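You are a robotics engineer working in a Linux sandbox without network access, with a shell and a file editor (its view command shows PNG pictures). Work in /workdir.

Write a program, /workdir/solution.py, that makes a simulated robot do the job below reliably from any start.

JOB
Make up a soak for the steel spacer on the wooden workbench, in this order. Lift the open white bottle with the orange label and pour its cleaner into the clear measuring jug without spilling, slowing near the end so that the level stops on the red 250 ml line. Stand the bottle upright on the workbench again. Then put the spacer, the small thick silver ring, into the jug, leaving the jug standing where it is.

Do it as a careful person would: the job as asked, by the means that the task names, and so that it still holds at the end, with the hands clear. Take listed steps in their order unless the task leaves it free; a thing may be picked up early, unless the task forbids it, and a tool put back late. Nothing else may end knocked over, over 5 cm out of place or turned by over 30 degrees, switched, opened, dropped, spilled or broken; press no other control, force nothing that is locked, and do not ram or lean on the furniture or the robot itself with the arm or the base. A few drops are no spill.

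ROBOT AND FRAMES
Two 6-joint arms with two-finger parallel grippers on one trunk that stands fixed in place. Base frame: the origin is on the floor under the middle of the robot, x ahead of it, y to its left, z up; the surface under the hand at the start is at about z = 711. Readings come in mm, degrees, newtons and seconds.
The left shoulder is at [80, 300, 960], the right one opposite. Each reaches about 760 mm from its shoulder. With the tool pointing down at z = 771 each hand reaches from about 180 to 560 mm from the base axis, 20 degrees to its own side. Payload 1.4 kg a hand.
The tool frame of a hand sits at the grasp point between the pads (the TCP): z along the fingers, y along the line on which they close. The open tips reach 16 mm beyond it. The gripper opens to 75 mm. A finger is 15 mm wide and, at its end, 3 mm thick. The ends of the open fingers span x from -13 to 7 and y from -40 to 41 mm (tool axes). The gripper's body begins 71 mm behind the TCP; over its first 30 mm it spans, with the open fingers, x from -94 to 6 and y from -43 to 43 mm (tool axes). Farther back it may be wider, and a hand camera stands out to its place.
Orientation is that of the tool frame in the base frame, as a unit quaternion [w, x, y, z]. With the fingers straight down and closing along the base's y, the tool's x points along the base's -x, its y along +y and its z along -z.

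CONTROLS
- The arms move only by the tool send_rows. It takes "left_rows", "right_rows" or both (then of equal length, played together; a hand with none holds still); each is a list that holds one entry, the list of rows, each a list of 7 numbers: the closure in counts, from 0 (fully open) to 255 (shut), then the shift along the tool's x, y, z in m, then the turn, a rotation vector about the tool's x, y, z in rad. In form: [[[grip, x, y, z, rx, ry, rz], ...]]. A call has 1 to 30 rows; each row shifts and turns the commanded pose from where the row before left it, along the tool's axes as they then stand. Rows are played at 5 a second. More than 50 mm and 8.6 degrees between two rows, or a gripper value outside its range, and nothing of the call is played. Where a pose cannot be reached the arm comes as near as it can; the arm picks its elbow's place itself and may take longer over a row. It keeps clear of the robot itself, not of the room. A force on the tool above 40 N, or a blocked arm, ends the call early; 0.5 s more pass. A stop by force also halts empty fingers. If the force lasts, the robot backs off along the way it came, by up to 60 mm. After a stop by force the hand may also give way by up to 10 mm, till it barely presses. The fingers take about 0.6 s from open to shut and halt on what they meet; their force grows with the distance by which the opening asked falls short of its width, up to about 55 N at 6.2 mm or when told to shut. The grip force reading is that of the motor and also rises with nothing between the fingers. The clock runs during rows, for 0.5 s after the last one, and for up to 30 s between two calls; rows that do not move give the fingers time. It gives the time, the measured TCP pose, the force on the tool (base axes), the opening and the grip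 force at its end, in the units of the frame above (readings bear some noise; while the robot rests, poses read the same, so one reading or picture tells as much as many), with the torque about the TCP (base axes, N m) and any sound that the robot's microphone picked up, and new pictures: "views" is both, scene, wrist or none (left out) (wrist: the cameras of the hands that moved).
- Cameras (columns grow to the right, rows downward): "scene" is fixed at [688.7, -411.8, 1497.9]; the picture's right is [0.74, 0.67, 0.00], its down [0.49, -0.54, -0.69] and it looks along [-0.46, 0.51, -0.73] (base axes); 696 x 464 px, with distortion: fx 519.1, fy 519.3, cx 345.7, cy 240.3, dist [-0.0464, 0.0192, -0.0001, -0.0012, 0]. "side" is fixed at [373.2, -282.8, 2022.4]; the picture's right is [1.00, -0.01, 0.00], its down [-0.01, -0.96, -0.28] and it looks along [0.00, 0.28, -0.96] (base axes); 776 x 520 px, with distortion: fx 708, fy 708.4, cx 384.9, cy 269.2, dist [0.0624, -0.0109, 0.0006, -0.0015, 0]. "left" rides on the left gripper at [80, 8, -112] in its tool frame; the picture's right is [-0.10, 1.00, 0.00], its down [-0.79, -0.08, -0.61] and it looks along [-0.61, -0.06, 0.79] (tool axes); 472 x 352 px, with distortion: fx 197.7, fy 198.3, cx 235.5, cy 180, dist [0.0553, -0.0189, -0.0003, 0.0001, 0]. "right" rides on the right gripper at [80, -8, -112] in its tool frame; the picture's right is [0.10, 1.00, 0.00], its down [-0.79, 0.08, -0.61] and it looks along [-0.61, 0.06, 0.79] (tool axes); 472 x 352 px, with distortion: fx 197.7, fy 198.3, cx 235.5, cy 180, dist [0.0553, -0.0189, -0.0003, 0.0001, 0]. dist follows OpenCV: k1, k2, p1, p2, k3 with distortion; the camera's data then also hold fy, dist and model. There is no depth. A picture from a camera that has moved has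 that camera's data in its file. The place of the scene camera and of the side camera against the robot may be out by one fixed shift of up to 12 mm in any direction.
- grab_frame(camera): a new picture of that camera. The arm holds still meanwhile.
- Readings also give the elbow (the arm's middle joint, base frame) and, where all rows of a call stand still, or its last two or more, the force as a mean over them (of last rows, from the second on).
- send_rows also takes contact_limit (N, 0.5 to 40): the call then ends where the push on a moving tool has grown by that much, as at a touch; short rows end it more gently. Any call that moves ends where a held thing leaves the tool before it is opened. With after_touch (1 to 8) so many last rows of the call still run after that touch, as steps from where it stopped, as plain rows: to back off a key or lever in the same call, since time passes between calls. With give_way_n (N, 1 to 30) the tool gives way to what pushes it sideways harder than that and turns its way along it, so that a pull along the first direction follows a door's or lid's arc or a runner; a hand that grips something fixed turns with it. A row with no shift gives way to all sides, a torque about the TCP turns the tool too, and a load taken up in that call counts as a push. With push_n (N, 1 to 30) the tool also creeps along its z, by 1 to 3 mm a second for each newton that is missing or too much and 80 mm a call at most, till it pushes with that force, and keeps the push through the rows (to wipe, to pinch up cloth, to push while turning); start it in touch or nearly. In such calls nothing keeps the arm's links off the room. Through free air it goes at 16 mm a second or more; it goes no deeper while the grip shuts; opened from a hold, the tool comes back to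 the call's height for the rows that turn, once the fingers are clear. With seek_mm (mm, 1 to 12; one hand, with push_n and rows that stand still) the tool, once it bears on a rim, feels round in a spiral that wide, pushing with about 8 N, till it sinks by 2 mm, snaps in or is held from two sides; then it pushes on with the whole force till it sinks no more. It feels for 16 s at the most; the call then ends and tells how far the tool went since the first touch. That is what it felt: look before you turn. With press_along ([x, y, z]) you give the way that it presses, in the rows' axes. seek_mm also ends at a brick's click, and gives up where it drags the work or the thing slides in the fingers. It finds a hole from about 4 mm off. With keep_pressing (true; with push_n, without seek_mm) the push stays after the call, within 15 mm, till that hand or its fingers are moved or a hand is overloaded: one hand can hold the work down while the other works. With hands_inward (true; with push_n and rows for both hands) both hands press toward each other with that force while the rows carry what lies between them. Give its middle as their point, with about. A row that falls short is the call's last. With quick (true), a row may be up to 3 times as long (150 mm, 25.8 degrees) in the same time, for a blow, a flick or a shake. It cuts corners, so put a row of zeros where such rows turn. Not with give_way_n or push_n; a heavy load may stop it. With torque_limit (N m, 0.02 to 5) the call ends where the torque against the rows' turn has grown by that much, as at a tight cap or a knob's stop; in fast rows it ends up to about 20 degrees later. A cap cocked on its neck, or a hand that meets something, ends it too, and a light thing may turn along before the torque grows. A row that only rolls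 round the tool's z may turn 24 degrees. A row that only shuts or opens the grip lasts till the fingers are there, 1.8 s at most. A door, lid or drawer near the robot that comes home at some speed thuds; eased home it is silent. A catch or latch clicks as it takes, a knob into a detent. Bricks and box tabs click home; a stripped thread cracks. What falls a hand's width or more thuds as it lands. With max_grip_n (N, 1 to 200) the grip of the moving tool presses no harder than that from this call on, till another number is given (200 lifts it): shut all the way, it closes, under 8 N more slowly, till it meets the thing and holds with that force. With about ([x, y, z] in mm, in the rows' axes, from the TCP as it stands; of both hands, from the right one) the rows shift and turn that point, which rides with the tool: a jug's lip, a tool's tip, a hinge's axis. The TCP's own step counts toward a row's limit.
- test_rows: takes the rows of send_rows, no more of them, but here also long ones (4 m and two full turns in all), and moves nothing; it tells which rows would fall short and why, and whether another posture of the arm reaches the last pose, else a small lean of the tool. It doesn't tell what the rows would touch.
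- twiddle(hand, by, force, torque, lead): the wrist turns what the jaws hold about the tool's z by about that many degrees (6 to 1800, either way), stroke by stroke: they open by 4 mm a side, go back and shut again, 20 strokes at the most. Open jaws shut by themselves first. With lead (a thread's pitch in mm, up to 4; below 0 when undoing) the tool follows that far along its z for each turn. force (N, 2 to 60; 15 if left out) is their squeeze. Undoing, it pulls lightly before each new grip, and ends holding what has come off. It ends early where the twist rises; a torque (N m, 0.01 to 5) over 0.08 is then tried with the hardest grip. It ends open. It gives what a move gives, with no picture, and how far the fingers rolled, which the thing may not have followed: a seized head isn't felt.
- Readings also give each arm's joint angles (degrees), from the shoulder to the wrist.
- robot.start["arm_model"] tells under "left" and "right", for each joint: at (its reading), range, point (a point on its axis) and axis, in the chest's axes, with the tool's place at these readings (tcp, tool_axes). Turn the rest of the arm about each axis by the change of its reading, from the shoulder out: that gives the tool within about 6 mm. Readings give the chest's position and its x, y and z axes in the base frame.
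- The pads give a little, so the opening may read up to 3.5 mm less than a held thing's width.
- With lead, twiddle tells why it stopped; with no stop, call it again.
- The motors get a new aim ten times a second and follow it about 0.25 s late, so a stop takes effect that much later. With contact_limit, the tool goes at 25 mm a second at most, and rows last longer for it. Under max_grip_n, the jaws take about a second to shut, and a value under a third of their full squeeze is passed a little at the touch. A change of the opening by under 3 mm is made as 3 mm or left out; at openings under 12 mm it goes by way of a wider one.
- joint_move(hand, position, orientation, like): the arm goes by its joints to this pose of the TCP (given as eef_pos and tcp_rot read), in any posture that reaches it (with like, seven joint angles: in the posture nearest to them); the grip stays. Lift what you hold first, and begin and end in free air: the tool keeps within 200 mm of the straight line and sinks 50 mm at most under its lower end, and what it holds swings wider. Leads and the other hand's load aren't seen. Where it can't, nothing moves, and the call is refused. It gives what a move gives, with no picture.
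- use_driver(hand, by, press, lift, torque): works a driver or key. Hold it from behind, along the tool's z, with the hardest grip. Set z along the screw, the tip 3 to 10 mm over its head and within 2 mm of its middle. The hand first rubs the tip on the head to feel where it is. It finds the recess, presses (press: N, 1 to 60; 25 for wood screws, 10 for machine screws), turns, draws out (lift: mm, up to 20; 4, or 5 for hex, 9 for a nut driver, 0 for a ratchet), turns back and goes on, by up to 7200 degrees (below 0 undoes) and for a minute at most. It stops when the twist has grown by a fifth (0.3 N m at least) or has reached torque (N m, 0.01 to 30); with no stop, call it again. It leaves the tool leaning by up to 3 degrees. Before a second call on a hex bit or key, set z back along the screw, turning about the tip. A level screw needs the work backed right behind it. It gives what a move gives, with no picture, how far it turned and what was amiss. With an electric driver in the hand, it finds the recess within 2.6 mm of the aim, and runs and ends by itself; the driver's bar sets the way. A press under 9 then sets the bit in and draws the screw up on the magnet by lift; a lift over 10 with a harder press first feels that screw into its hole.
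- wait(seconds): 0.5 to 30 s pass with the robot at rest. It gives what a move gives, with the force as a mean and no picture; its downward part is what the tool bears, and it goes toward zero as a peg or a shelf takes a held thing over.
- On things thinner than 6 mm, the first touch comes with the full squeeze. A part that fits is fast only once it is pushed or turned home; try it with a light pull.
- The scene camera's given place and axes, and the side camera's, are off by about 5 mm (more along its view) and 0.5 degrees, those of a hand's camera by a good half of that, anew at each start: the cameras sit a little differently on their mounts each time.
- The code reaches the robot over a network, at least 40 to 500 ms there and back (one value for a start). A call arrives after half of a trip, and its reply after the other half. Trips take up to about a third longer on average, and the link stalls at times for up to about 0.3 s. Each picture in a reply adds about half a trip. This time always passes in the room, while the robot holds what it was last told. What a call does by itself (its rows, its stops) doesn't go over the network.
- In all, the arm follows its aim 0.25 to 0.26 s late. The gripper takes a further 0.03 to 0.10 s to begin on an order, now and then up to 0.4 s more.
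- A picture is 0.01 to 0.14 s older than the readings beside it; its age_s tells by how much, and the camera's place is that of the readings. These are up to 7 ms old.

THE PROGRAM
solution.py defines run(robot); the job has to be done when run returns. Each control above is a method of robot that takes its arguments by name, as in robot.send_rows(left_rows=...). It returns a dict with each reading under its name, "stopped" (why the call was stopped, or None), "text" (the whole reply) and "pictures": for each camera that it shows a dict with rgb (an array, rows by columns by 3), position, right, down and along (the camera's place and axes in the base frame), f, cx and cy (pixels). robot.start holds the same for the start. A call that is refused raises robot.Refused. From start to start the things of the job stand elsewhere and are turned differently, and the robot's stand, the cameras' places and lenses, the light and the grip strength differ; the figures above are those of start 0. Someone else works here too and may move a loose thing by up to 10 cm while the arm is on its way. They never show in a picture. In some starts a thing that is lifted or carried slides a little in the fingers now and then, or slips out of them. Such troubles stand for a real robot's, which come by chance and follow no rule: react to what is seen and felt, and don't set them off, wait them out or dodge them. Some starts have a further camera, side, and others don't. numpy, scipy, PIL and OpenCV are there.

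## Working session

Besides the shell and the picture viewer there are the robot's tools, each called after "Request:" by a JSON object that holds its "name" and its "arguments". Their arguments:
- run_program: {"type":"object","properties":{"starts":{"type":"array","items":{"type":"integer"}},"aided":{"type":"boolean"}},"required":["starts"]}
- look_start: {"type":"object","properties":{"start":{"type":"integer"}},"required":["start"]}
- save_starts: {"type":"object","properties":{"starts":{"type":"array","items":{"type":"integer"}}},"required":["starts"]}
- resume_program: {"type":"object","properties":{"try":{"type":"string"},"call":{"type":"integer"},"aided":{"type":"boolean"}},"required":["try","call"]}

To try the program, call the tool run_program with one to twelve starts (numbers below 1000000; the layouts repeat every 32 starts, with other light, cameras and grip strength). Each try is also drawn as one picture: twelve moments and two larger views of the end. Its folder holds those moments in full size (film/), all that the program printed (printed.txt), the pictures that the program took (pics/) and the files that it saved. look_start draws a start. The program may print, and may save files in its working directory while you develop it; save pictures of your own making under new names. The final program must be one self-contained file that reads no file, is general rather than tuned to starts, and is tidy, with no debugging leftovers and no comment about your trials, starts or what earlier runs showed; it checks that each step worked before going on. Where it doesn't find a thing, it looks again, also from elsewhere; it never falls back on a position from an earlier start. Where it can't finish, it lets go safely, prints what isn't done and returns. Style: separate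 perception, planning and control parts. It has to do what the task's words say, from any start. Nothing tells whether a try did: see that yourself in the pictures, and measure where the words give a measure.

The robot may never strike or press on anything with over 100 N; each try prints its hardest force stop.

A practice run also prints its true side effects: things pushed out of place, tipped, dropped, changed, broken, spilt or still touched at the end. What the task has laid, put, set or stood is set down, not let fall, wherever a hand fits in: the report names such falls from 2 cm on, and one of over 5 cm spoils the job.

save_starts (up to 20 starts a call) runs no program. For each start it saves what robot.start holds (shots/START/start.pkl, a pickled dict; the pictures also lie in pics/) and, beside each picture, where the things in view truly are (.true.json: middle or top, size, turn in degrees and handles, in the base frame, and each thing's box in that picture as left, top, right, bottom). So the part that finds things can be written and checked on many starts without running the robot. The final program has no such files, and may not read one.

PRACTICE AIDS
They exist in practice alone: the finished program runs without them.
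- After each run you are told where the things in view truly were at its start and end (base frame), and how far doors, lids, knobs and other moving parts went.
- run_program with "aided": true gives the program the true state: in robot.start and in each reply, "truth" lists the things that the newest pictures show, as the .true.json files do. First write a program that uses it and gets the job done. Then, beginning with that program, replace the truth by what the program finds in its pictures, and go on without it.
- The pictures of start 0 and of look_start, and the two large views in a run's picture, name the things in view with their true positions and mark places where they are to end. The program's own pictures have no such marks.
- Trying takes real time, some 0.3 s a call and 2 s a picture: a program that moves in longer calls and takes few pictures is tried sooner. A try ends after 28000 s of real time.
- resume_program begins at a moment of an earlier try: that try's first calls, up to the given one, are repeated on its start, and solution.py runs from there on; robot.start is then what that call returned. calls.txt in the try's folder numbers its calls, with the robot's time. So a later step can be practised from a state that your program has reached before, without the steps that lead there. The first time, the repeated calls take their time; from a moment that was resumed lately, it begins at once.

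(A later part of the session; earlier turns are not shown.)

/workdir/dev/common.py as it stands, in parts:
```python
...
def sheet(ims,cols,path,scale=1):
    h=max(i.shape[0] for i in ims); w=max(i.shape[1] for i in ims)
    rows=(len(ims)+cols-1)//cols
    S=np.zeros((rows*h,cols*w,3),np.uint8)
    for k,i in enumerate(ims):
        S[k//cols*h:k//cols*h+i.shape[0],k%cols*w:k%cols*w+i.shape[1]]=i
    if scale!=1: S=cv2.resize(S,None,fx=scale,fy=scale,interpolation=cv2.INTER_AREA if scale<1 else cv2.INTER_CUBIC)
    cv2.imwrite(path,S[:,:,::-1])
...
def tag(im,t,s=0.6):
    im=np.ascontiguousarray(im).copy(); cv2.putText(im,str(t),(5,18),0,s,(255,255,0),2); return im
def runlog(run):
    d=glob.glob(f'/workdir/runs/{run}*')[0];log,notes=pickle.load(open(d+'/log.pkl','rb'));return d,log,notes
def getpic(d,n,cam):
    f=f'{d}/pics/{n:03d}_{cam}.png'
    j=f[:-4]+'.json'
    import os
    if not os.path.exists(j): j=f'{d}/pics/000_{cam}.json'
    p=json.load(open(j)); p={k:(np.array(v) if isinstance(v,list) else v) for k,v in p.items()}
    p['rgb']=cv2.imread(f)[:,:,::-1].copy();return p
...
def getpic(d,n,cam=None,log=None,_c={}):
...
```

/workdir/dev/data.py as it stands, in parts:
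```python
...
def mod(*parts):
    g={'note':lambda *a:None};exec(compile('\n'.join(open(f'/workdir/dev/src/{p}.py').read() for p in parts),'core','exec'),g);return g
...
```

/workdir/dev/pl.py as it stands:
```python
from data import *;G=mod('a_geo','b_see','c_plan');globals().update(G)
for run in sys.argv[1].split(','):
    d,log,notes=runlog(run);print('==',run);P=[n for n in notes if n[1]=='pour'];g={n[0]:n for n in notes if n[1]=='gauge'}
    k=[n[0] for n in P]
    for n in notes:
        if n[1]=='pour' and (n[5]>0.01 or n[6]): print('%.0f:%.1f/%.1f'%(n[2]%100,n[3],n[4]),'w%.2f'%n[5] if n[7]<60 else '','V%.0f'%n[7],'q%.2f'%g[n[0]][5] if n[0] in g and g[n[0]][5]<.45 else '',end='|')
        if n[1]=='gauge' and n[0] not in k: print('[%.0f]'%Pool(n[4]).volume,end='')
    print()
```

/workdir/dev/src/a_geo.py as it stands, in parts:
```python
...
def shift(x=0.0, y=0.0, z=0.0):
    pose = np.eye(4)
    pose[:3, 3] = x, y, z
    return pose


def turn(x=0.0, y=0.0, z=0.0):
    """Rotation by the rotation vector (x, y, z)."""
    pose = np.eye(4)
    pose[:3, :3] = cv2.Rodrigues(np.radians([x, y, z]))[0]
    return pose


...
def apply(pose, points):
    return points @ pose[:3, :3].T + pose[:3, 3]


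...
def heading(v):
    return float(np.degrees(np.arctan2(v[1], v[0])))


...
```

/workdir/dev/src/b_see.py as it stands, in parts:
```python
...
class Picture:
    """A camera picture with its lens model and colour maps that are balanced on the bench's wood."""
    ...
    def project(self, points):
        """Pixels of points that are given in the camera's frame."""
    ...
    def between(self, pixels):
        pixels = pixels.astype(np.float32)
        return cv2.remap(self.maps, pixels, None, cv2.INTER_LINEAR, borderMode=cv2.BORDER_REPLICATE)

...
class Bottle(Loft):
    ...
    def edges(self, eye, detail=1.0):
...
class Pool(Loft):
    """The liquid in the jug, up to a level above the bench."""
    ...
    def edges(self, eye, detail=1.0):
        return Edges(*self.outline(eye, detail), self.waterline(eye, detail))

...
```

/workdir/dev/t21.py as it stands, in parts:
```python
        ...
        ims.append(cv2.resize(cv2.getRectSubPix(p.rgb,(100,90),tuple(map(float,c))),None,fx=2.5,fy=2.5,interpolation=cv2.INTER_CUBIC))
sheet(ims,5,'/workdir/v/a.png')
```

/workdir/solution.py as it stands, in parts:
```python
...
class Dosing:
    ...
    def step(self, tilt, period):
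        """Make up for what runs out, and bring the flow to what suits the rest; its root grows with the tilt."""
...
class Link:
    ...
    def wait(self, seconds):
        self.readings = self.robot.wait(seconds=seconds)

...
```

```bash
cd /workdir/dev; python pl.py 012_start1,012_start2,012_start4,012_start5,012_start6,012_start7 | cut -c1-1300; python tl.py 012_start1,012_start4
```

```text
== 012_start1
74:86.3/86.6 w0.02 V0 |76:87.5/87.8 w0.21 V0 |77:87.9/88.3 w0.63 V0 |78:88.2/88.6 w0.89 V0 |79:88.5/89.1 w1.13 V41 |81:88.5/89.1 w1.22 V50 |82:89.2/89.6  V60 |83:89.9/90.2  V70 |84:90.5/91.2  V84 |85:91.1/91.4  V108 |86:91.5/92.1  V125 |88:91.8/92.1  V144 |89:92.2/92.5  V157 |90:92.6/93.2  V172 |91:92.9/93.4  V187 |92:93.0/93.4  V199 |94:92.9/93.4  V208 |95:92.9/93.6  V219 |96:92.8/93.5  V225 |97:92.8/93.5  V234 |98:92.8/93.6  V228 |99:93.3/93.8  V237 |1:93.7/94.4  V244 |2:93.3/94.3  V251 |[254][254][254]
== 012_start2
46:85.1/85.4 w0.18 V0 |47:85.4/85.5 w0.60 V0 |48:85.7/85.7 w0.92 V0 |50:86.1/86.4 w1.08 V35 |51:86.1/86.3 w1.18 V48 |53:86.8/86.7 w1.24 V60 |54:87.4/87.3  V67 |55:88.1/88.2  V82 |56:88.7/89.0  V103 |58:89.1/89.2  V127 |59:89.4/89.2  V140 |60:89.8/89.8  V156 |61:90.4/90.0  V170 |62:90.6/90.5  V184 |64:90.8/90.5  V200 |65:90.7/90.5  V209 |66:90.6/90.7  V219 |67:90.6/90.6  V231 |69:90.2/90.5  V237 |70:89.8/90.5  V244 |71:89.8/90.6  V249 |[247][246][246]
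== 012_start4
94:85.1/86.0 w0.08 V0 |95:85.3/86.0 w0.36 V0 |96:85.6/86.4 w0.61 V0 |96:85.8/86.7 w0.78 V0 q0.41|98:86.0/86.7 w0.99 V35 |99:86.0/86.6 w1.06 V37 |100:87.0/87.7 w1.05 V37 |1:88.0/88.7 w1.06 V37 |2:89.4/90.0 w1.06 V37 |3:90.9/91.5 w1.05 V35 |4:92.3/93.2 w1.06 V35 |5:93.8/95.5 w1.46 V38 q0.37|6:94.8/97.0 w1.46 V47 q0.35|7:95.6/98.1 w1.46 V53 q0.33|8:96.2/98.7  V61 q0.34|9:96.9/99.5  V333 |[363][364][363]
== 012_start5
34:83.9/84.0 w0.06 V0 |36:84.2/84.0 w0.28 V0 |36:84.4/84.3 w0.50 V0 |38:84.7/85.2 w0.69 V0 |38:85.0/85.2 w0.88 V32 |40:85.0/85.4 w1.03 V34 |41:86.0/86.2 w1.14 V37 |42:86.9/87.3 w1.20 V47 |43:87.6/87.7  V68 |44:87.9/88.4  V85 |45:88.2/88.8  V104 |46:88.4/88.8  V125 |47:88.5/88.6  V139 |48:88.8/89.0  V150 |49:89.3/89.5  V164 |50:89.7/89.7  V175 |51:90.0/90.0  V188 |52:90.0/89.9  V199 |53:90.0/90.1  V210 |54:89.8/90.1  V218 |55:89.6/90.1  V225 |56:89.6/90.1  V232 |57:89.6/89.9  V223 |58:90.6/90.7  V231 |60:91.5/91.9  V239 |61:91.2/91.8  V252 |[261][261][262]
== 012_start6
16:86.3/85.1 w0.04 V0 |17:86.7/86.0 w0.20 V0 |19:87.0/86.0 w0.52 V0 |20:87.4/86.9 w0.83 V0 q0.24|22:87.8/86.9 w0.99 V29 |23:87.8/86.8 w1.07 V32 |24:88.8/87.9 w1.13 V40 |26:89.7/88.7 w1.22 V55 |27:90.3/89.6  V71 |28:91.0/90.2  V98 |30:91.4/90.6  V123 |31:91.8/90.7  V142 |33:92.3/91.4  V160 |34:92.6/91.4  V178 |35:92.7/91.5  V193 |37:92.7/91.5  V203 |38:92.8/91.5  V212 |39:93.0/92.0  V221 |41:93.0/92.2  V230 |42:93.0/92.2  V238 |43:93.0/92.0  V228 |45:93.9/93.2  V240 |46:94.4/93.4  V252 |[258][258][258]
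== 012_start7
30:85.1/83.2 w0.09 V0 |31:85.4/83.3 w0.32 V0 |32:85.6/84.1 w0.55 V0 |33:85.9/84.1 w0.80 V31 q0.41|34:85.9/84.0 w0.98 V30 |35:87.3/85.5 w1.08 V35 |36:88.3/86.6 w1.16 V56 |37:88.8/87.0  V68 |38:89.0/87.3  V92 |39:89.1/87.4  V109 |40:89.1/87.6  V122 |41:89.5/88.0  V137 |42:89.8/88.2  V152 |43:90.1/88.3  V164 |44:90.3/88.3  V175 |44:90.6/89.0  V183 |46:90.8/89.3  V198 |46:90.7/89.3  V206 |47:90.6/89.3  V213 |48:90.6/89.3  V224 |49:90.3/89.3  V228 |50:90.3/89.3  V233 |51:90.3/89.3  V225 q0.41|52:91.3/89.8  V236 |53:91.6/90.3  V242 |54:91.1/90.3  V253 |[256][256][256]
== 012_start1
0 B[345,-172,835,132,0] J[429,64,783,-72,0] S[548,218,720,-32,0] | 6 find jug [431, 74, 0] 0 find bottle [353, -175, 131] 0 plan 132.0 -62.0 | 10 b q0.61 t3 [337,-154,716] | 16 b q0.60 t3 [337,-157,714] | 20 neck 36.5 | 21 B[340,-173,835,81,0] | 27 find jug [432, 74, 0] 0 find bottle [349, -175, 81] 0 plan 81.3 -11.1 | 31 b q0.69 t4 [330,-154,715] | 37 b q0.67 t4 [332,-157,713] | 42 B[340,-173,835,84,0] neck 35.4 | 43 B[340,-174,835,78,0] | 49 find jug [431, 73, 0] 0 find bottle [349, -176, 78] 0 plan 78.2 0.00 | 53 b q0.50 t3 [342,-160,721] | 58 b q0.46 t2 [341,-169,722] | 63 b q0.42 t2 [341,-168,722] | 67 b q0.47 t2 [336,-170,718] | 72 B[339,-172,835,77,0] body 59.4 | 74 find jug [432, 73, 0] 0 | 81 j q0.19 t5 [415,65,711] | 86 j q0.21 t5 [416,66,711] | 87 B[336,-172,844,76,1] | 89 weight 5.8 | 93 held q0.56 corr[1, -3, 5] 1° err[9, -1, 0] -0° | 97 held q0.55 corr[-1, 1, -1] 1° err[8, 0, 0] 0° | 116 held q0.52 corr[0, -1, 2] 1° err[8, 0, 0] 1° | 146 held q0.46 corr[0, 0, 2] 2° err[8, -2, 0] 1° | 209 volume 253.8 | 214 held q0.63 corr[-1, 0, 0] 2° err[8, -3, 0] 0° | 217 held q0.58 corr[-1, 0, -3] 6° err[7, -3, -1] 0° | 220 d6.1 | 221 B[346,-170,841,70,1] d6.1 | 222 B[345,-170,836,70,1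] d5.6 | 223 B[347,-169,835,70,1] d0.3 | 225 B[349,-168,835,70,0] | 226 B[349,-169,835,68,0] | 230 find bottle [358, -171, 68] 0 | 232 find jug [431, 78, 0] 0 ring 0.01 0.02 find spacer [557, 216, 0] 0 | 236 s q0.62 t4 [539,211,702] | 242 s q0.46 t4 [543,213,702] | 246 s q0.44 t3 [546,214,702] | 252 S[548,216,720,-34,0] spacer 33.1 | 253 S[542,216,720,-34,0] | 254 STOP stopped in row 1 (left hand): the held thing left the tool; the commanded pose is now the measured one trouble a move ended early (stopped in row 1 (left hand): the held thing left the tool; the commanded pose is now the measured one) | 259 find jug [431, 78, 0] 0 ring 0.01 0.02 find spacer [550, 213, 0] 0 | 263 s q0.62 t4 [532,207,702] | 269 s q0.47 t4 [537,211,701] | 275 s q0.45 t3 [541,212,701] | 281 S[535,210,721,-33,1] spacer 32.8 | 282 S[529,213,753,-33,1] | 283 S[552,177,720,3,0] STOP stopped in row 11 (left hand): the held thing left the tool; the commanded pose is now the measured one trouble a move ended early (stopped in row 11 (left hand): the held thing left the tool; the commanded pose is now the measured one) | 288 find jug [434, 74, 0] 0 ring 0.01 0.01 find spacer [561, 174, 0] 0 | 292 s q0.70 t3 [540,170,704] | 298 s q0.55 t3 [545,173,702] | 304 s q0.52 t3 [549,174,702] | 310 S[544,172,720,2,0] spacer 32.8 | 311 S[541,176,753,2,1] | 312 S[432,71,915,24,8] | 315 j q0.44 t4 [411,76,704] | 316 S[422,73,878,25,6] | 317 S[424,72,878,25,6] | 321 j q0.34 t5 [412,78,704] | 322 S[419,77,810,25,5] | 324 S[420,76,814,26,5] | 327 S[417,78,810,26,5] | 328 S[411,83,724,26,0] | 332 ring 0.44 0.14 | 
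== 012_start4
0 B[407,-195,835,-136,0] J[462,96,783,-68,0] S[481,318,720,-97,0] | 6 find jug [444, 106, 0] 0 find bottle [398, -199, 44] 0 plan 44.5 0.00 | 10 b q0.48 t5 [414,-180,749] | 16 b q0.41 t5 [405,-183,746] | 21 b q0.39 t2 [399,-192,733] | 26 b q0.36 t2 [399,-194,724] | 32 body 59.8 | 34 find jug [445, 108, 0] 0 | 41 j q0.31 t5 [459,112,711] | 47 j q0.29 t6 [461,111,712] | 48 B[401,-195,840,-136,1] | 50 weight 6.6 | 54 held q0.61 corr[1, -4, 3] 1° err[-7, -3, 1] 0° | 58 held q0.62 corr[-1, 1, 0] 0° err[-7, -3, 2] 1° | 76 held q0.60 corr[1, -3, 4] 1° err[-8, -3, 1] -0° | 107 held q0.60 corr[0, 0, 5] 1° err[-8, -3, 1] -1° | 153 volume 363.4 | 159 held q0.63 corr[2, 0, -2] 2° err[-7, -4, 2] -0° | 162 held q0.60 corr[-2, 0, -1] 0° err[-8, -4, 1] 0° | 165 B[409,-195,843,-135,1] d4.3 | 166 B[409,-195,837,-135,1] d6.4 | 167 B[413,-195,836,-135,2] d1.5 | 169 B[417,-194,835,-135,0] | 174 find bottle [409, -198, 45] 0 | 178 find jug [455, 116, 0] 1 ring 0.01 0.02 find spacer [470, 315, 0] 0 | 182 s q0.57 t2 [489,322,712] | 188 s q0.53 t2 [486,320,712] | 194 s q0.52 t3 [486,319,712] | 198 spacer 33.1 | 199 S[474,318,761,-97,2] | 200 S[449,127,910,-123,3] | 203 j q0.29 t3 [471,105,717] | 204 S[456,113,878,-125,5] | 205 S[460,111,879,-125,6] | 206 S[457,109,878,-125,6] | 209 j q0.30 t3 [470,105,718] | 210 S[458,111,816,-125,6] | 211 S[460,111,816,-125,6] | 212 S[463,110,818,-125,7] | 216 S[463,111,724,-125,0] | 220 ring 0.36 0.16 | 
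```

```bash
cd /workdir/dev; cat > vg.py <<'E'
from data import *;G=mod('a_geo','b_see','c_plan');globals().update(G)
# usage: vg.py run:first:count[:step],...   frames counted from the first wet frame
ims=[]
for spec in sys.argv[1].split(','):
    run,a,c,*st=spec.split(':');d,log,notes=runlog(run);g={n[0]:n for n in notes if n[1]=='gauge'};K=sorted(g)
    a=int(a);a=a if a>=0 else len(K)+a
    for k in K[a::int(st[0]) if st else 1][:int(c)]:
        n=g[k];p=Picture(getpic(d,k),False);S=turn(*n[3][:3])@n[2]@shift(*n[3][3:]);e=Pool(n[4]).edges(inv(S)[:3,3])
        c0=p.project(apply(n[2],np.array([[0,0,20.]])))[0].round();Z=2.4
        im=cv2.resize(cv2.getRectSubPix(p.rgb,(110,80),tuple(map(float,c0))),None,fx=Z,fy=Z,interpolation=cv2.INTER_CUBIC)
        im=np.clip(255*(im/255.)**.7,0,255).astype(np.uint8)
        for q in (p.project(apply(S,e.points))[::3]-c0+[55,40])*Z: cv2.circle(im,tuple(q.round().astype(int)),0,(0,255,0),1)
        ims.append(tag(im,'%d V%.0f q%.2f'%(k,Pool(n[4]).volume,n[5]),.5))
sheet(ims,5,'/workdir/v/a.png')
E
python vg.py 012_start4:0:15,012_start5:-10:10 && echo ok
```

```text
ok
```

View /workdir/v/a.png

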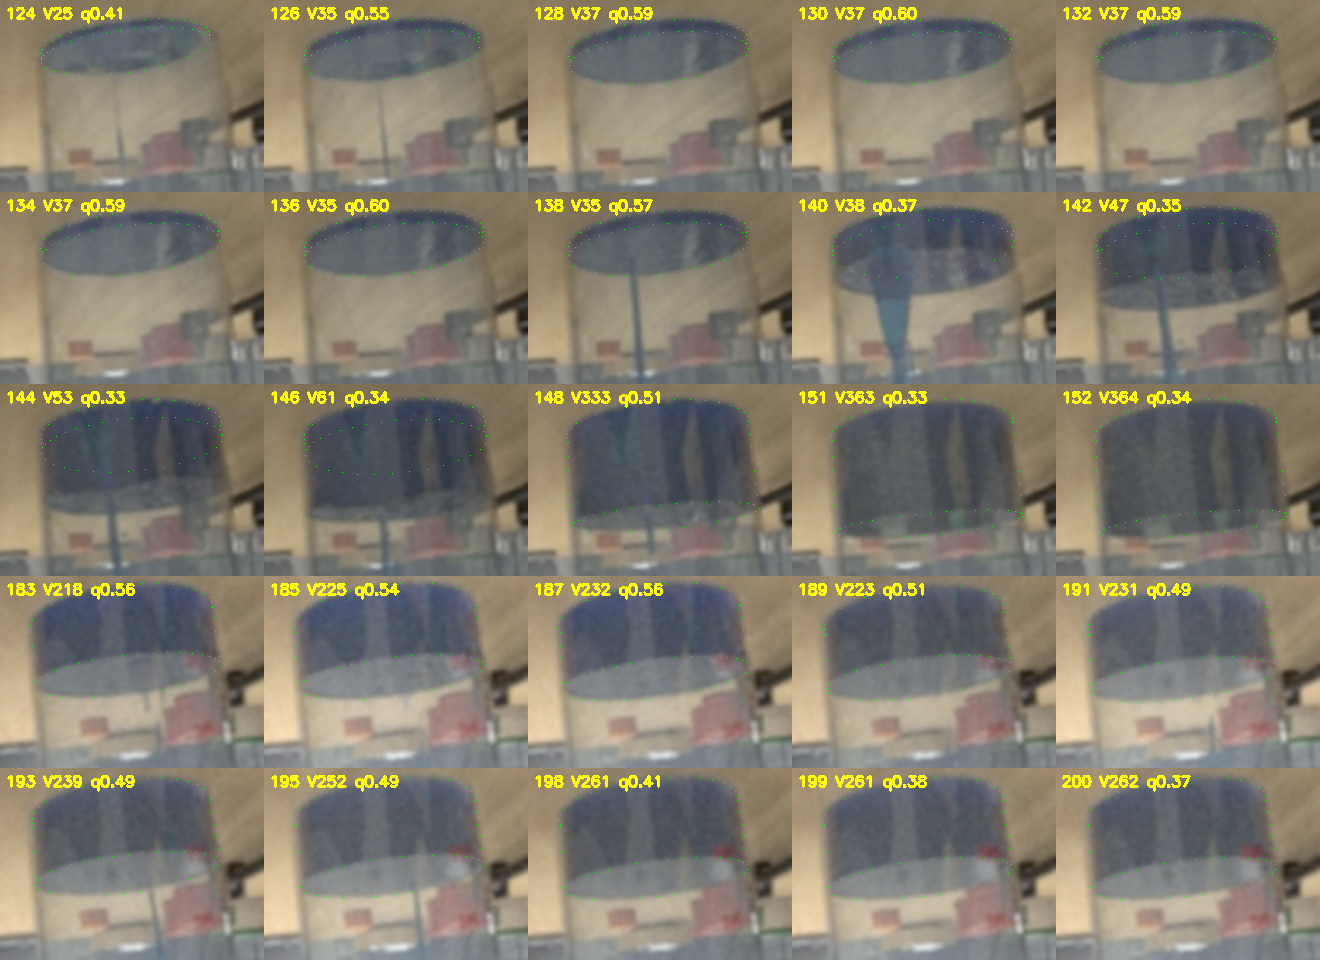

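```bash
cd /workdir/dev; python - <<'E'
from data import *;G=mod('a_geo','b_see','c_plan');globals().update(G)
d,log,notes=runlog('012_start4');P={n[0]:n for n in notes if n[1]=='pour'}
for i in range(112,152):
    l=log[i];t={t['name']:t for t in l[2].get('truth') or []}.get('bath cleaner bottle')
    if i in P: print(i,'%.1f cmd %.1f read %.1f V%.0f'%(P[i][2],P[i][3],P[i][4],P[i][7]),t and (t['centre'],t.get('tilt'),t.get('yaw')),'w',l[2].get('right_grip_width'),l[2].get('right_contact_force'))
print(log[130][2]['text'][:1500]); print([t for t in log[130][2]['truth'] if 'bottle' in t['name'] or 'jug' in t['name']])
ims=[tag(getpic(d,k)['rgb'][40:330,90:380],k) for k in (122,126,130,136,138,140,142,146)]
sheet(ims,4,'/workdir/v/a.png',1.1)
E
```

```text
112 90.9 cmd 81.5 read 82.2 V0 ([510.0, 6.0, 910.0], 83, -144.0) w None None
114 92.1 cmd 82.7 read 83.0 V0 ([511.0, 6.0, 911.0], 84, -144.0) w None None
116 93.0 cmd 83.9 read 84.5 V0 ([511.0, 7.0, 913.0], 85, -146.0) w None None
118 93.9 cmd 85.1 read 86.0 V0 ([510.0, 6.0, 910.0], 86, -147.0) w None None
120 94.8 cmd 85.3 read 86.0 V0 ([510.0, 6.0, 910.0], 86, -147.0) w None None
122 95.7 cmd 85.6 read 86.4 V0 ([511.0, 6.0, 911.0], 87, -147.0) w None None
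124 96.5 cmd 85.8 read 86.7 V0 ([511.0, 6.0, 912.0], 87, -148.0) w None None
126 97.9 cmd 86.0 read 86.7 V35 ([511.0, 6.0, 912.0], 87, -148.0) w None None
128 99.0 cmd 86.0 read 86.6 V37 ([511.0, 6.0, 911.0], 87, -148.0) w None None
130 99.9 cmd 87.0 read 87.7 V37 ([511.0, 6.0, 912.0], 88, -149.0) w None None
132 100.8 cmd 88.0 read 88.7 V37 ([511.0, 6.0, 914.0], 89, -149.0) w None None
134 101.9 cmd 89.4 read 90.0 V37 ([510.0, 7.0, 913.0], 90, -150.0) w None None
136 103.1 cmd 90.9 read 91.5 V35 ([510.0, 8.0, 917.0], 92, -152.0) w None None
138 104.2 cmd 92.3 read 93.2 V35 ([509.0, 7.0, 917.0], 94, -153.0) w None None
140 105.3 cmd 93.8 read 95.5 V38 ([510.0, 9.0, 925.0], 96, -155.0) w None None
142 106.2 cmd 94.8 read 97.0 V47 ([511.0, 8.0, 930.0], 97, -157.0) w None None
144 107.1 cmd 95.6 read 98.1 V53 ([510.0, 8.0, 935.0], 99, -158.0) w None None
146 108.0 cmd 96.2 read 98.7 V61 ([511.0, 9.0, 939.0], 99, -159.0) w None None
148 108.9 cmd 96.9 read 99.5 V333 ([511.0, 8.0, 941.0], 100, -159.0) w None None
taken
[{'name': 'bath cleaner bottle', 'centre': [511.0, 6.0, 912.0], 'size': [100.0, 62.0, 248.0], 'yaw': -149.0, 'tilt': 88, 'foot_top_z': [853.0, 972.0]}, {'name': 'measuring jug', 'centre': [462.0, 96.0, 783.0], 'size': [173.0, 120.0, 145.0], 'yaw': -68.0, 'tilt': 0, 'foot_top_z': [711.0, 856.0], 'handles': [[492.0, 22.0, 791.0]]}]
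```

View /workdir/v/a.png

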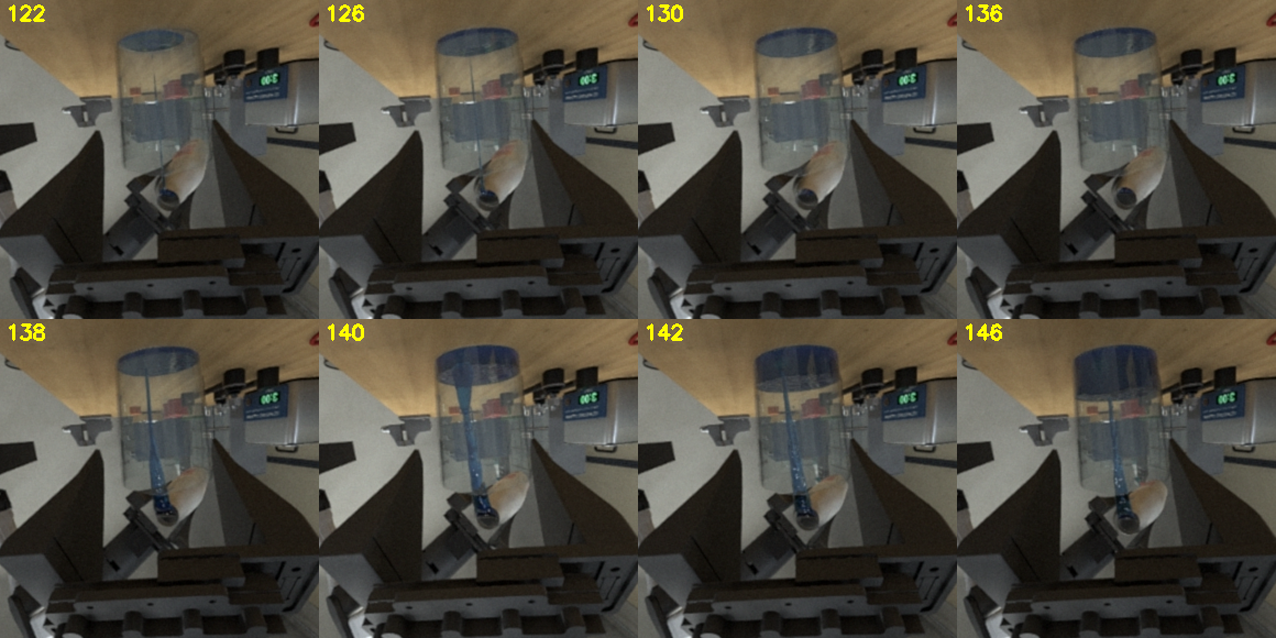

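```bash
cd /workdir/dev; sed -n 126,136p ../runs/012_start4/calls.txt | cut -c1-200; python - <<'E'
from data import *
d,log,notes=runlog('012_start4')
for i in (125,127,129,131,133): print(i,log[i][0],np.round(log[i][1]['right_rows'][0],4).tolist())
rows=log[131][1]['right_rows'][0];step=np.sum(rows,0)[1:]
open('../solution.py','w').write(f'''
import numpy as np
S=np.array({step.tolist()})
def run(robot):
    def tip(k): robot.send_rows(right_rows=[[[255,*map(float,S*k)]]])
    def pic(): robot.grab_frame(camera="left")
    tip(1);pic();tip(1);pic()
    for i in range(6): robot.wait(seconds=2);pic()
    tip(-3);pic();tip(3);pic();robot.wait(seconds=1);pic();robot.wait(seconds=1);pic()
    for i in range(5): tip(-4)
''')
E
```

```text
126 98.0 s grab_frame
127 99.0 s send_rows
128 99.1 s grab_frame
129 99.9 s send_rows
130 100.0 s grab_frame
131 100.8 s send_rows
132 100.9 s grab_frame
133 101.9 s send_rows
134 102.0 s grab_frame
135 103.1 s send_rows
136 103.1 s grab_frame
125 send_rows [[255.0, 0.0, -0.0001, -0.0002, 0.0012, 0.0026, -0.0026]]
127 send_rows [[255.0, -0.0008, 0.0022, 0.0008, -0.0056, -0.0033, -0.002]]
129 send_rows [[255.0, 0.0001, -0.0002, -0.0007, 0.0048, 0.0113, -0.0117]]
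131 send_rows [[255.0, 0.0001, -0.0003, -0.0008, 0.0055, 0.0122, -0.0124]]
133 send_rows [[255.0, 0.0, -0.0003, -0.0006, 0.004, 0.0087, -0.0087], [255.0, 0.0001, -0.0003, -0.0006, 0.0039, 0.0087, -0.0087]]
```

Request:
{"name": "resume_program", "arguments": {"try": "012_start4", "call": 130, "aided": true}}

```text
start 4: the program ran to its end; ended at 126 s after 29 calls; force stops 0; side effects: cleaner tipped; cleaner is still touched; picture: runs/013_start4/film.png
truly, at the start (base frame, mm): bath cleaner bottle middle [407.0, -195.0, 835.0], turned -136.0 degrees; measuring jug middle [462.0, 96.0, 783.0], turned -68.0 degrees; wooden workbench top [660.0, -87.0, 711.0], turned -90.0 degrees; thick steel spacer middle [481.0, 318.0, 720.0], turned -97.0 degrees; lid middle [500.0, -380.0, 723.0], turned -90.0 degrees; red bar bush middle [610.0, -260.0, 733.0], turned -90.0 degrees; red bar bush middle [620.0, -350.0, 733.0], turned -90.0 degrees; two-core probe lead middle [668.0, 343.0, 714.0]; red test probe middle [600.0, 503.0, 722.0], turned 90.0 degrees; long end link nut middle [600.0, 45.0, 759.0], turned -90.0 degrees; short end link nut middle [665.0, -110.0, 759.0], turned 90.0 degrees; long end link middle [600.0, -56.0, 742.0], turned -90.0 degrees; grease tub lid middle [730.0, -430.0, 760.0], turned -90.0 degrees; grease tub middle [730.0, -430.0, 736.0], turned -90.0 degrees; vice jaw middle [310.0, -670.0, 781.0], slid to 0.0 (shut 0.0, open 80.0); short end link middle [665.0, -34.0, 742.0], turned 90.0 degrees
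truly, at the end (base frame, mm): bath cleaner bottle middle [511.0, 8.0, 881.0], turned -134.0 degrees; measuring jug middle [462.0, 96.0, 783.0], turned -68.0 degrees; wooden workbench top [660.0, -87.0, 711.0], turned -90.0 degrees; thick steel spacer middle [481.0, 318.0, 720.0], turned -97.0 degrees; long end link nut middle [600.0, 45.0, 759.0], turned -90.0 degrees; long end link middle [600.0, -56.0, 742.0], turned -90.0 degrees; short end link middle [665.0, -34.0, 742.0], turned 90.0 degrees; short end link nut middle [665.0, -110.0, 759.0], turned 90.0 degrees; two-core probe lead middle [668.0, 343.0, 714.0]; parts scale tare button middle [764.0, 115.0, 730.0], slid to -0.0 (shut 0.0, open 2.0); red test probe middle [600.0, 503.0, 722.0], turned 90.0 degrees; red bar bush middle [610.0, -260.0, 733.0], turned -90.0 degrees; parts bath run key middle [789.0, -178.0, 741.0], slid to -0.0 (shut 0.0, open 2.0); test supply power key middle [755.0, 424.0, 738.0], slid to -0.0 (shut 0.0, open 2.0); parts bath lid middle [870.0, -130.0, 871.0], turned -90.0 degrees; parts scale middle [850.0, 170.0, 720.0], turned -90.0 degrees
truly, parts that move: vice jaw slides from 0 (shut) to 80 (open) mm: 0 at the start, 0 to 0 on the way, 0 at the end; vice screw bar turns from 0 (shut) to 200 (open) degrees: 0 at the start, 0 to 0 on the way, 0 at the end; test supply power key slides from 0 (shut) to 2 (open) mm: -0 at the start, -0 to -0 on the way, -0 at the end; parts scale tare button slides from 0 (shut) to 2 (open) mm: -0 at the start, -0 to -0 on the way, -0 at the end; parts bath run key slides from 0 (shut) to 2 (open) mm: -0 at the start, -0 to -0 on the way, -0 at the end
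```

```bash
cd /workdir/dev; ls ../runs/013_start4/pics | grep png | tr '\n' ' '; python - <<'E'
from data import *
fs=sorted(glob.glob('/workdir/runs/013_start4/pics/*_left.png'))[-12:]
sheet([tag(cv2.imread(f)[60:280,160:310,::-1],i) for i,f in enumerate(fs)],6,'/workdir/v/a.png',1.4)
E
```

```text
146_left.png 148_left.png 150_left.png 152_left.png 155_left.png 157_left.png 159_left.png 162_left.png 164_left.png 166_left.png 168_left.png 170_left.png 173_left.png 
```

View /workdir/v/a.png

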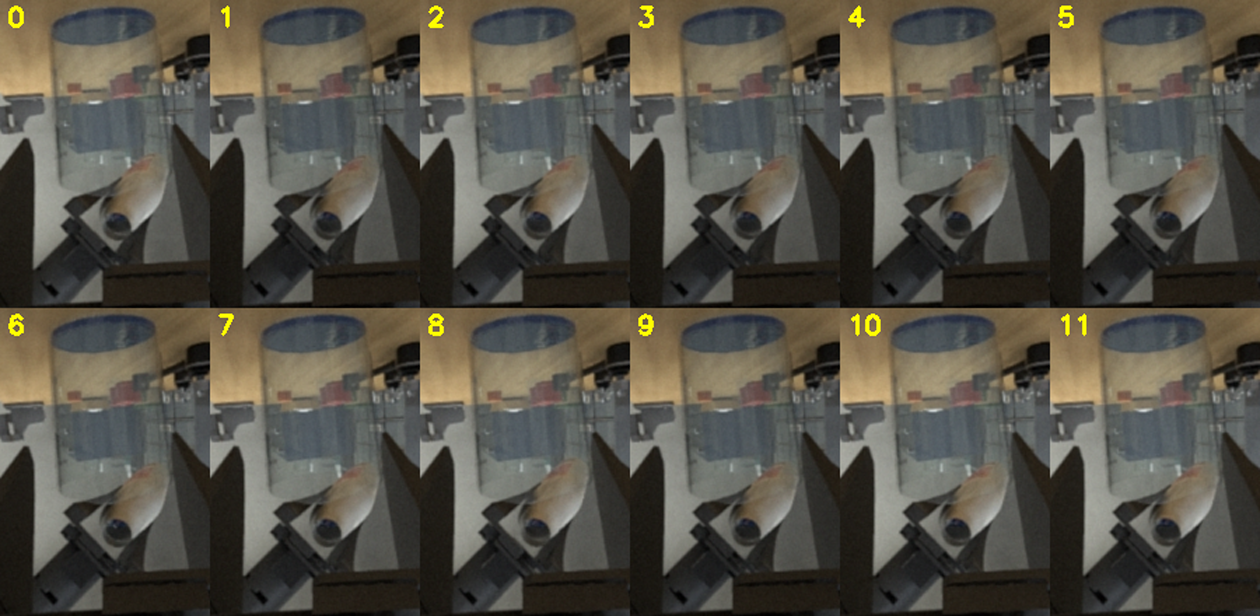

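```bash
cd /workdir/dev; python - <<'E'
from data import *;G=mod('a_geo','b_see','c_plan');globals().update(G)
ims=[]
d,log,notes=runlog('012_start4');P={n[0]:n for n in notes if n[1]=='pour'}
for k in (100,112,116,118,122,126,128,132,136,138,140,144):
    if k not in P: k+=1
    im=getpic(d,k)['rgb'][190:250,212:272];im=np.clip(255*(cv2.resize(im,None,fx=3.5,fy=3.5,interpolation=cv2.INTER_CUBIC)/255.)**.6,0,255).astype(np.uint8)
    ims.append(tag(im,'%d %.1f'%(k,P[k][4]),.5))
sheet(ims,6,'/workdir/v/a.png')
E
grep -c . ../runs/012_start4/printed.txt
```

```text
1
```

View /workdir/v/a.png

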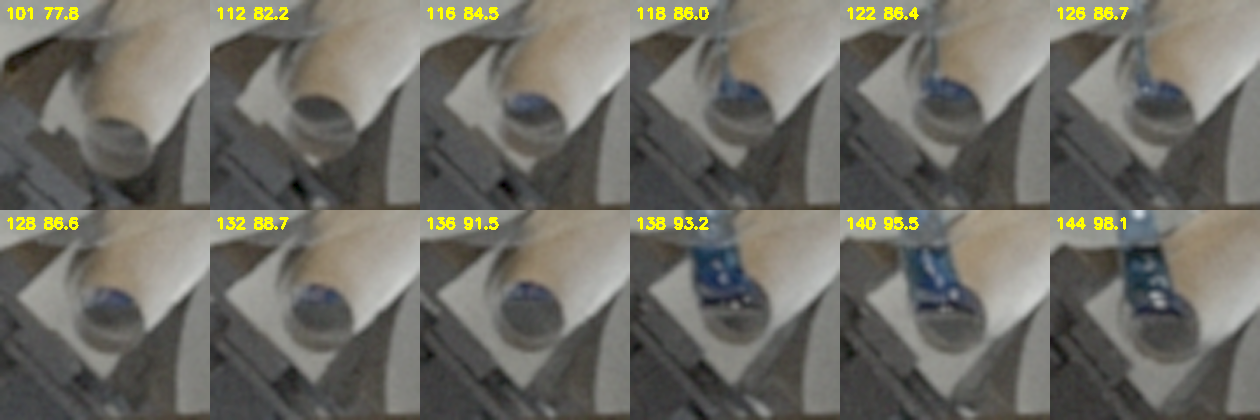

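```bash
cd /workdir/dev; cat > exp.py <<'E'
from data import *
d,log,notes=runlog('012_start4')
step=np.sum(log[131][1]['right_rows'][0],0)[1:]
open('../solution.py','w').write(f'''
import numpy as np
S=np.array({step.tolist()})
def run(robot):
    def tip(k,n=1): robot.send_rows(right_rows=[[[255,*map(float,S*k/n)]]*n])
    def pic(): print(round(robot.grab_frame(camera="left")["clock"],1),end=" ")
    def wait(s): robot.wait(seconds=s)
    {sys.argv[1]}
    for i in range(4): tip(-4)
''')
E
cat > vexp.py <<'E'
from data import *
fs=sorted(glob.glob('/workdir/runs/%s*/pics/*_left.png'%sys.argv[1]))[-int(sys.argv[2]):]
sheet([tag(cv2.imread(f)[60:270,180:300,::-1],i) for i,f in enumerate(fs)],int(sys.argv[2]),'/workdir/v/a.png')
E
python exp.py 'wait(6);pic();[(tip(1.1),pic()) for i in range(7)]'
```

```text
(no output)
```

Request:
{"name": "resume_program", "arguments": {"try": "012_start4", "call": 114}}

```text
start 4: the program crashed; ended at 99 s after 2 calls; force stops 0; side effects: cleaner tipped; cleaner is still touched; picture: runs/014_start4/film.png
truly, at the start (base frame, mm): bath cleaner bottle middle [407.0, -195.0, 835.0], turned -136.0 degrees; measuring jug middle [462.0, 96.0, 783.0], turned -68.0 degrees; wooden workbench top [660.0, -87.0, 711.0], turned -90.0 degrees; thick steel spacer middle [481.0, 318.0, 720.0], turned -97.0 degrees; lid middle [500.0, -380.0, 723.0], turned -90.0 degrees; red bar bush middle [610.0, -260.0, 733.0], turned -90.0 degrees; red bar bush middle [620.0, -350.0, 733.0], turned -90.0 degrees; two-core probe lead middle [668.0, 343.0, 714.0]; red test probe middle [600.0, 503.0, 722.0], turned 90.0 degrees; long end link nut middle [600.0, 45.0, 759.0], turned -90.0 degrees; short end link nut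 middle [665.0, -110.0, 759.0], turned 90.0 degrees; long end link middle [600.0, -56.0, 742.0], turned -90.0 degrees; grease tub lid middle [730.0, -430.0, 760.0], turned -90.0 degrees; grease tub middle [730.0, -430.0, 736.0], turned -90.0 degrees; vice jaw middle [310.0, -670.0, 781.0], slid to 0.0 (shut 0.0, open 80.0); short end link middle [665.0, -34.0, 742.0], turned 90.0 degrees
truly, at the end (base frame, mm): bath cleaner bottle middle [510.0, 7.0, 910.0], turned -144.0 degrees; measuring jug middle [462.0, 96.0, 783.0], turned -68.0 degrees; wooden workbench top [660.0, -87.0, 711.0], turned -90.0 degrees; thick steel spacer middle [481.0, 318.0, 720.0], turned -97.0 degrees; long end link nut middle [600.0, 45.0, 759.0], turned -90.0 degrees; long end link middle [600.0, -56.0, 742.0], turned -90.0 degrees; short end link middle [665.0, -34.0, 742.0], turned 90.0 degrees; short end link nut middle [665.0, -110.0, 759.0], turned 90.0 degrees; two-core probe lead middle [668.0, 343.0, 714.0]; red test probe middle [600.0, 503.0, 722.0], turned 90.0 degrees; parts scale tare button middle [764.0, 115.0, 730.0], slid to -0.0 (shut 0.0, open 2.0); red bar bush middle [610.0, -260.0, 733.0], turned -90.0 degrees; parts bath run key middle [789.0, -178.0, 741.0], slid to -0.0 (shut 0.0, open 2.0); test supply power key middle [755.0, 424.0, 738.0], slid to -0.0 (shut 0.0, open 2.0); parts bath lid middle [870.0, -130.0, 871.0], turned -90.0 degrees; ultrasonic parts bath middle [867.0, -130.0, 783.0], turned -90.0 degrees
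truly, parts that move: vice jaw slides from 0 (shut) to 80 (open) mm: 0 at the start, 0 to 0 on the way, 0 at the end; vice screw bar turns from 0 (shut) to 200 (open) degrees: 0 at the start, 0 to 0 on the way, 0 at the end; test supply power key slides from 0 (shut) to 2 (open) mm: -0 at the start, -0 to -0 on the way, -0 at the end; parts scale tare button slides from 0 (shut) to 2 (open) mm: -0 at the start, -0 to -0 on the way, -0 at the end; parts bath run key slides from 0 (shut) to 2 (open) mm: -0 at the start, -0 to -0 on the way, -0 at the end
Traceback (most recent call last):
  File "solution.py", line 8, in run
    wait(6);pic();[(tip(1.1),pic()) for i in range(7)]
            ~~~^^
  File "solution.py", line 6, in pic
    def pic(): print(round(robot.grab_frame(camera="left")["clock"],1),end=" ")
                           ~~~~~~~~~~~~~~~~~~~~~~~~~~~~~~~^^^^^^^^^
KeyError: 'clock'
```

```bash
cd /workdir/dev; python vexp.py 014 8 && echo ok
```

```text
ok
```

View /workdir/v/a.png

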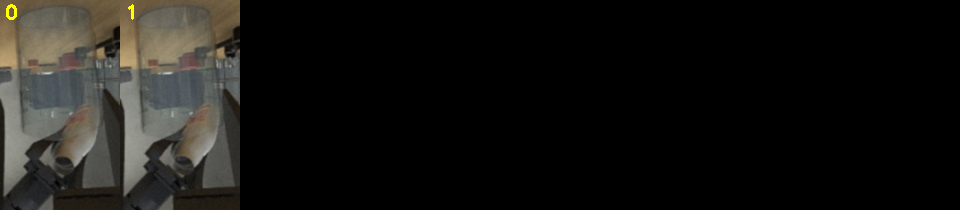

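```bash
cd /workdir/dev; sed -i 's/    def pic():.*/    def pic(): robot.grab_frame(camera="left")/' exp.py; python exp.py 'wait(6);pic();[(tip(1.1),pic()) for i in range(7)]'
```

```text
(no output)
```

Request:
{"name": "resume_program", "arguments": {"try": "012_start4", "call": 114}}

```text
start 4: the program ran to its end; ended at 108 s after 20 calls; force stops 0; side effects: cleaner tipped; cleaner is still touched; picture: runs/015_start4/film.png
truly, at the start (base frame, mm): bath cleaner bottle middle [407.0, -195.0, 835.0], turned -136.0 degrees; measuring jug middle [462.0, 96.0, 783.0], turned -68.0 degrees; wooden workbench top [660.0, -87.0, 711.0], turned -90.0 degrees; thick steel spacer middle [481.0, 318.0, 720.0], turned -97.0 degrees; lid middle [500.0, -380.0, 723.0], turned -90.0 degrees; red bar bush middle [610.0, -260.0, 733.0], turned -90.0 degrees; red bar bush middle [620.0, -350.0, 733.0], turned -90.0 degrees; two-core probe lead middle [668.0, 343.0, 714.0]; red test probe middle [600.0, 503.0, 722.0], turned 90.0 degrees; long end link nut middle [600.0, 45.0, 759.0], turned -90.0 degrees; short end link nut middle [665.0, -110.0, 759.0], turned 90.0 degrees; long end link middle [600.0, -56.0, 742.0], turned -90.0 degrees; grease tub lid middle [730.0, -430.0, 760.0], turned -90.0 degrees; grease tub middle [730.0, -430.0, 736.0], turned -90.0 degrees; vice jaw middle [310.0, -670.0, 781.0], slid to 0.0 (shut 0.0, open 80.0); short end link middle [665.0, -34.0, 742.0], turned 90.0 degrees
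truly, at the end (base frame, mm): bath cleaner bottle middle [514.0, 9.0, 900.0], turned -139.0 degrees; measuring jug middle [462.0, 96.0, 783.0], turned -68.0 degrees; wooden workbench top [660.0, -87.0, 711.0], turned -90.0 degrees; thick steel spacer middle [481.0, 318.0, 720.0], turned -97.0 degrees; long end link nut middle [600.0, 45.0, 759.0], turned -90.0 degrees; long end link middle [600.0, -56.0, 742.0], turned -90.0 degrees; short end link middle [665.0, -34.0, 742.0], turned 90.0 degrees; short end link nut middle [665.0, -110.0, 759.0], turned 90.0 degrees; two-core probe lead middle [668.0, 343.0, 714.0]; red test probe middle [600.0, 503.0, 722.0], turned 90.0 degrees; parts scale tare button middle [764.0, 115.0, 730.0], slid to -0.0 (shut 0.0, open 2.0); red bar bush middle [610.0, -260.0, 733.0], turned -90.0 degrees; parts bath run key middle [789.0, -178.0, 741.0], slid to -0.0 (shut 0.0, open 2.0); test supply power key middle [755.0, 424.0, 738.0], slid to -0.0 (shut 0.0, open 2.0); parts bath lid middle [870.0, -130.0, 871.0], turned -90.0 degrees; ultrasonic parts bath middle [867.0, -130.0, 783.0], turned -90.0 degrees
truly, parts that move: vice jaw slides from 0 (shut) to 80 (open) mm: 0 at the start, 0 to 0 on the way, 0 at the end; parts scale tare button slides from 0 (shut) to 2 (open) mm: -0 at the start, -0 to -0 on the way, -0 at the end; parts bath run key slides from 0 (shut) to 2 (open) mm: -0 at the start, -0 to -0 on the way, -0 at the end; test supply power key slides from 0 (shut) to 2 (open) mm: -0 at the start, -0 to -0 on the way, -0 at the end
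```

```bash
cd /workdir/dev; python vexp.py 015 8 && echo ok
```

```text
ok
```

View /workdir/v/a.png

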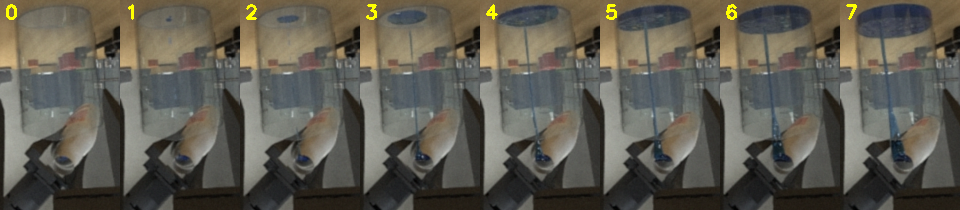

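```bash
cd /workdir/dev; python exp.py 'tip(1);tip(-14,3);wait(2);tip(10.5,6);pic();[(tip(0.6),pic()) for i in range(7)]'
```

```text
(no output)
```

Request:
{"name": "resume_program", "arguments": {"try": "012_start4", "call": 130}}

```text
start 4: the program ran to its end; ended at 115 s after 23 calls; force stops 0; side effects: cleaner tipped; cleaner is still touched; picture: runs/016_start4/film.png
truly, at the start (base frame, mm): bath cleaner bottle middle [407.0, -195.0, 835.0], turned -136.0 degrees; measuring jug middle [462.0, 96.0, 783.0], turned -68.0 degrees; wooden workbench top [660.0, -87.0, 711.0], turned -90.0 degrees; thick steel spacer middle [481.0, 318.0, 720.0], turned -97.0 degrees; lid middle [500.0, -380.0, 723.0], turned -90.0 degrees; red bar bush middle [610.0, -260.0, 733.0], turned -90.0 degrees; red bar bush middle [620.0, -350.0, 733.0], turned -90.0 degrees; two-core probe lead middle [668.0, 343.0, 714.0]; red test probe middle [600.0, 503.0, 722.0], turned 90.0 degrees; long end link nut middle [600.0, 45.0, 759.0], turned -90.0 degrees; short end link nut middle [665.0, -110.0, 759.0], turned 90.0 degrees; long end link middle [600.0, -56.0, 742.0], turned -90.0 degrees; grease tub lid middle [730.0, -430.0, 760.0], turned -90.0 degrees; grease tub middle [730.0, -430.0, 736.0], turned -90.0 degrees; vice jaw middle [310.0, -670.0, 781.0], slid to 0.0 (shut 0.0, open 80.0); short end link middle [665.0, -34.0, 742.0], turned 90.0 degrees
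truly, at the end (base frame, mm): bath cleaner bottle middle [513.0, 8.0, 891.0], turned -138.0 degrees; measuring jug middle [462.0, 96.0, 783.0], turned -68.0 degrees; wooden workbench top [660.0, -87.0, 711.0], turned -90.0 degrees; thick steel spacer middle [481.0, 318.0, 720.0], turned -97.0 degrees; long end link nut middle [600.0, 45.0, 759.0], turned -90.0 degrees; long end link middle [600.0, -56.0, 742.0], turned -90.0 degrees; short end link middle [665.0, -34.0, 742.0], turned 90.0 degrees; short end link nut middle [665.0, -110.0, 759.0], turned 90.0 degrees; two-core probe lead middle [668.0, 343.0, 714.0]; parts scale tare button middle [764.0, 115.0, 730.0], slid to -0.0 (shut 0.0, open 2.0); red test probe middle [600.0, 503.0, 722.0], turned 90.0 degrees; red bar bush middle [610.0, -260.0, 733.0], turned -90.0 degrees; parts bath run key middle [789.0, -178.0, 741.0], slid to -0.0 (shut 0.0, open 2.0); test supply power key middle [755.0, 424.0, 738.0], slid to -0.0 (shut 0.0, open 2.0); parts bath lid middle [870.0, -130.0, 871.0], turned -90.0 degrees; parts scale middle [850.0, 170.0, 720.0], turned -90.0 degrees
truly, parts that move: vice jaw slides from 0 (shut) to 80 (open) mm: 0 at the start, 0 to 0 on the way, 0 at the end; parts scale tare button slides from 0 (shut) to 2 (open) mm: -0 at the start, -0 to -0 on the way, -0 at the end; parts bath run key slides from 0 (shut) to 2 (open) mm: -0 at the start, -0 to -0 on the way, -0 at the end; test supply power key slides from 0 (shut) to 2 (open) mm: -0 at the start, -0 to -0 on the way, -0 at the end
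```

```bash
cd /workdir/dev; python vexp.py 016 8 && echo ok
```

```text
ok
```

View /workdir/v/a.png

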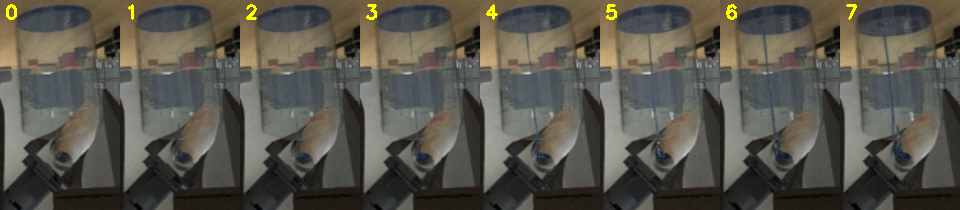

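```bash
cd /workdir/dev; cat > t23.py <<'E'
from data import *;G=mod('a_geo','b_see','c_plan');globals().update(G)
import matplotlib;matplotlib.use('Agg');import matplotlib.pyplot as plt
runs=sys.argv[1].split(',');fig,ax=plt.subplots(len(runs),1,figsize=(12,2.3*len(runs)))
for run,a in zip(runs,ax):
    d,log,notes=runlog(run);g=[n for n in notes if n[1]=='gauge'];V=np.array([Pool(n[4]).volume for n in g]);i=[k for k in range(1,len(V)) if V[k]<V[k-1]-4 and V[k]>150][0]
    S=turn(*g[i-1][3][:3])@g[i-1][2]@shift(*g[i-1][3][3:]);h=heading(inv(S)[:3,3]);z=np.arange(-8,55,.25)
    for n,ls in((g[i-1],'-'),(g[i],'--')):
        p=Picture(getpic(d,n[0]),False);zz,aa=np.meshgrid(z,np.radians(h+np.arange(-40,40,1.)),indexing='ij');R=48+.078*(zz-4)
        c=p.between(p.project(apply(S,np.stack([R*np.cos(aa),R*np.sin(aa),zz],-1)))).mean(1)
        for k,col in zip(range(4),'rgbk'): a.plot(z,c[:,k],col+ls,lw=1)
    a.axvline(4);a.axvline(g[i-1][4]);a.set_ylabel(run[4:]+' %.0f>%.0f'%(V[i-1],V[i]));a.grid()
plt.tight_layout();plt.savefig('/workdir/v/a.png',dpi=90)
E
python t23.py 012_start1,012_start5,012_start6,012_start7 && echo ok
```

```text
Traceback (most recent call last):
  File "/workdir/dev/t23.py", line 2, in <module>
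    import matplotlib;matplotlib.use('Agg');import matplotlib.pyplot as plt
    ^^^^^^^^^^^^^^^^^
ModuleNotFoundError: No module named 'matplotlib'
```

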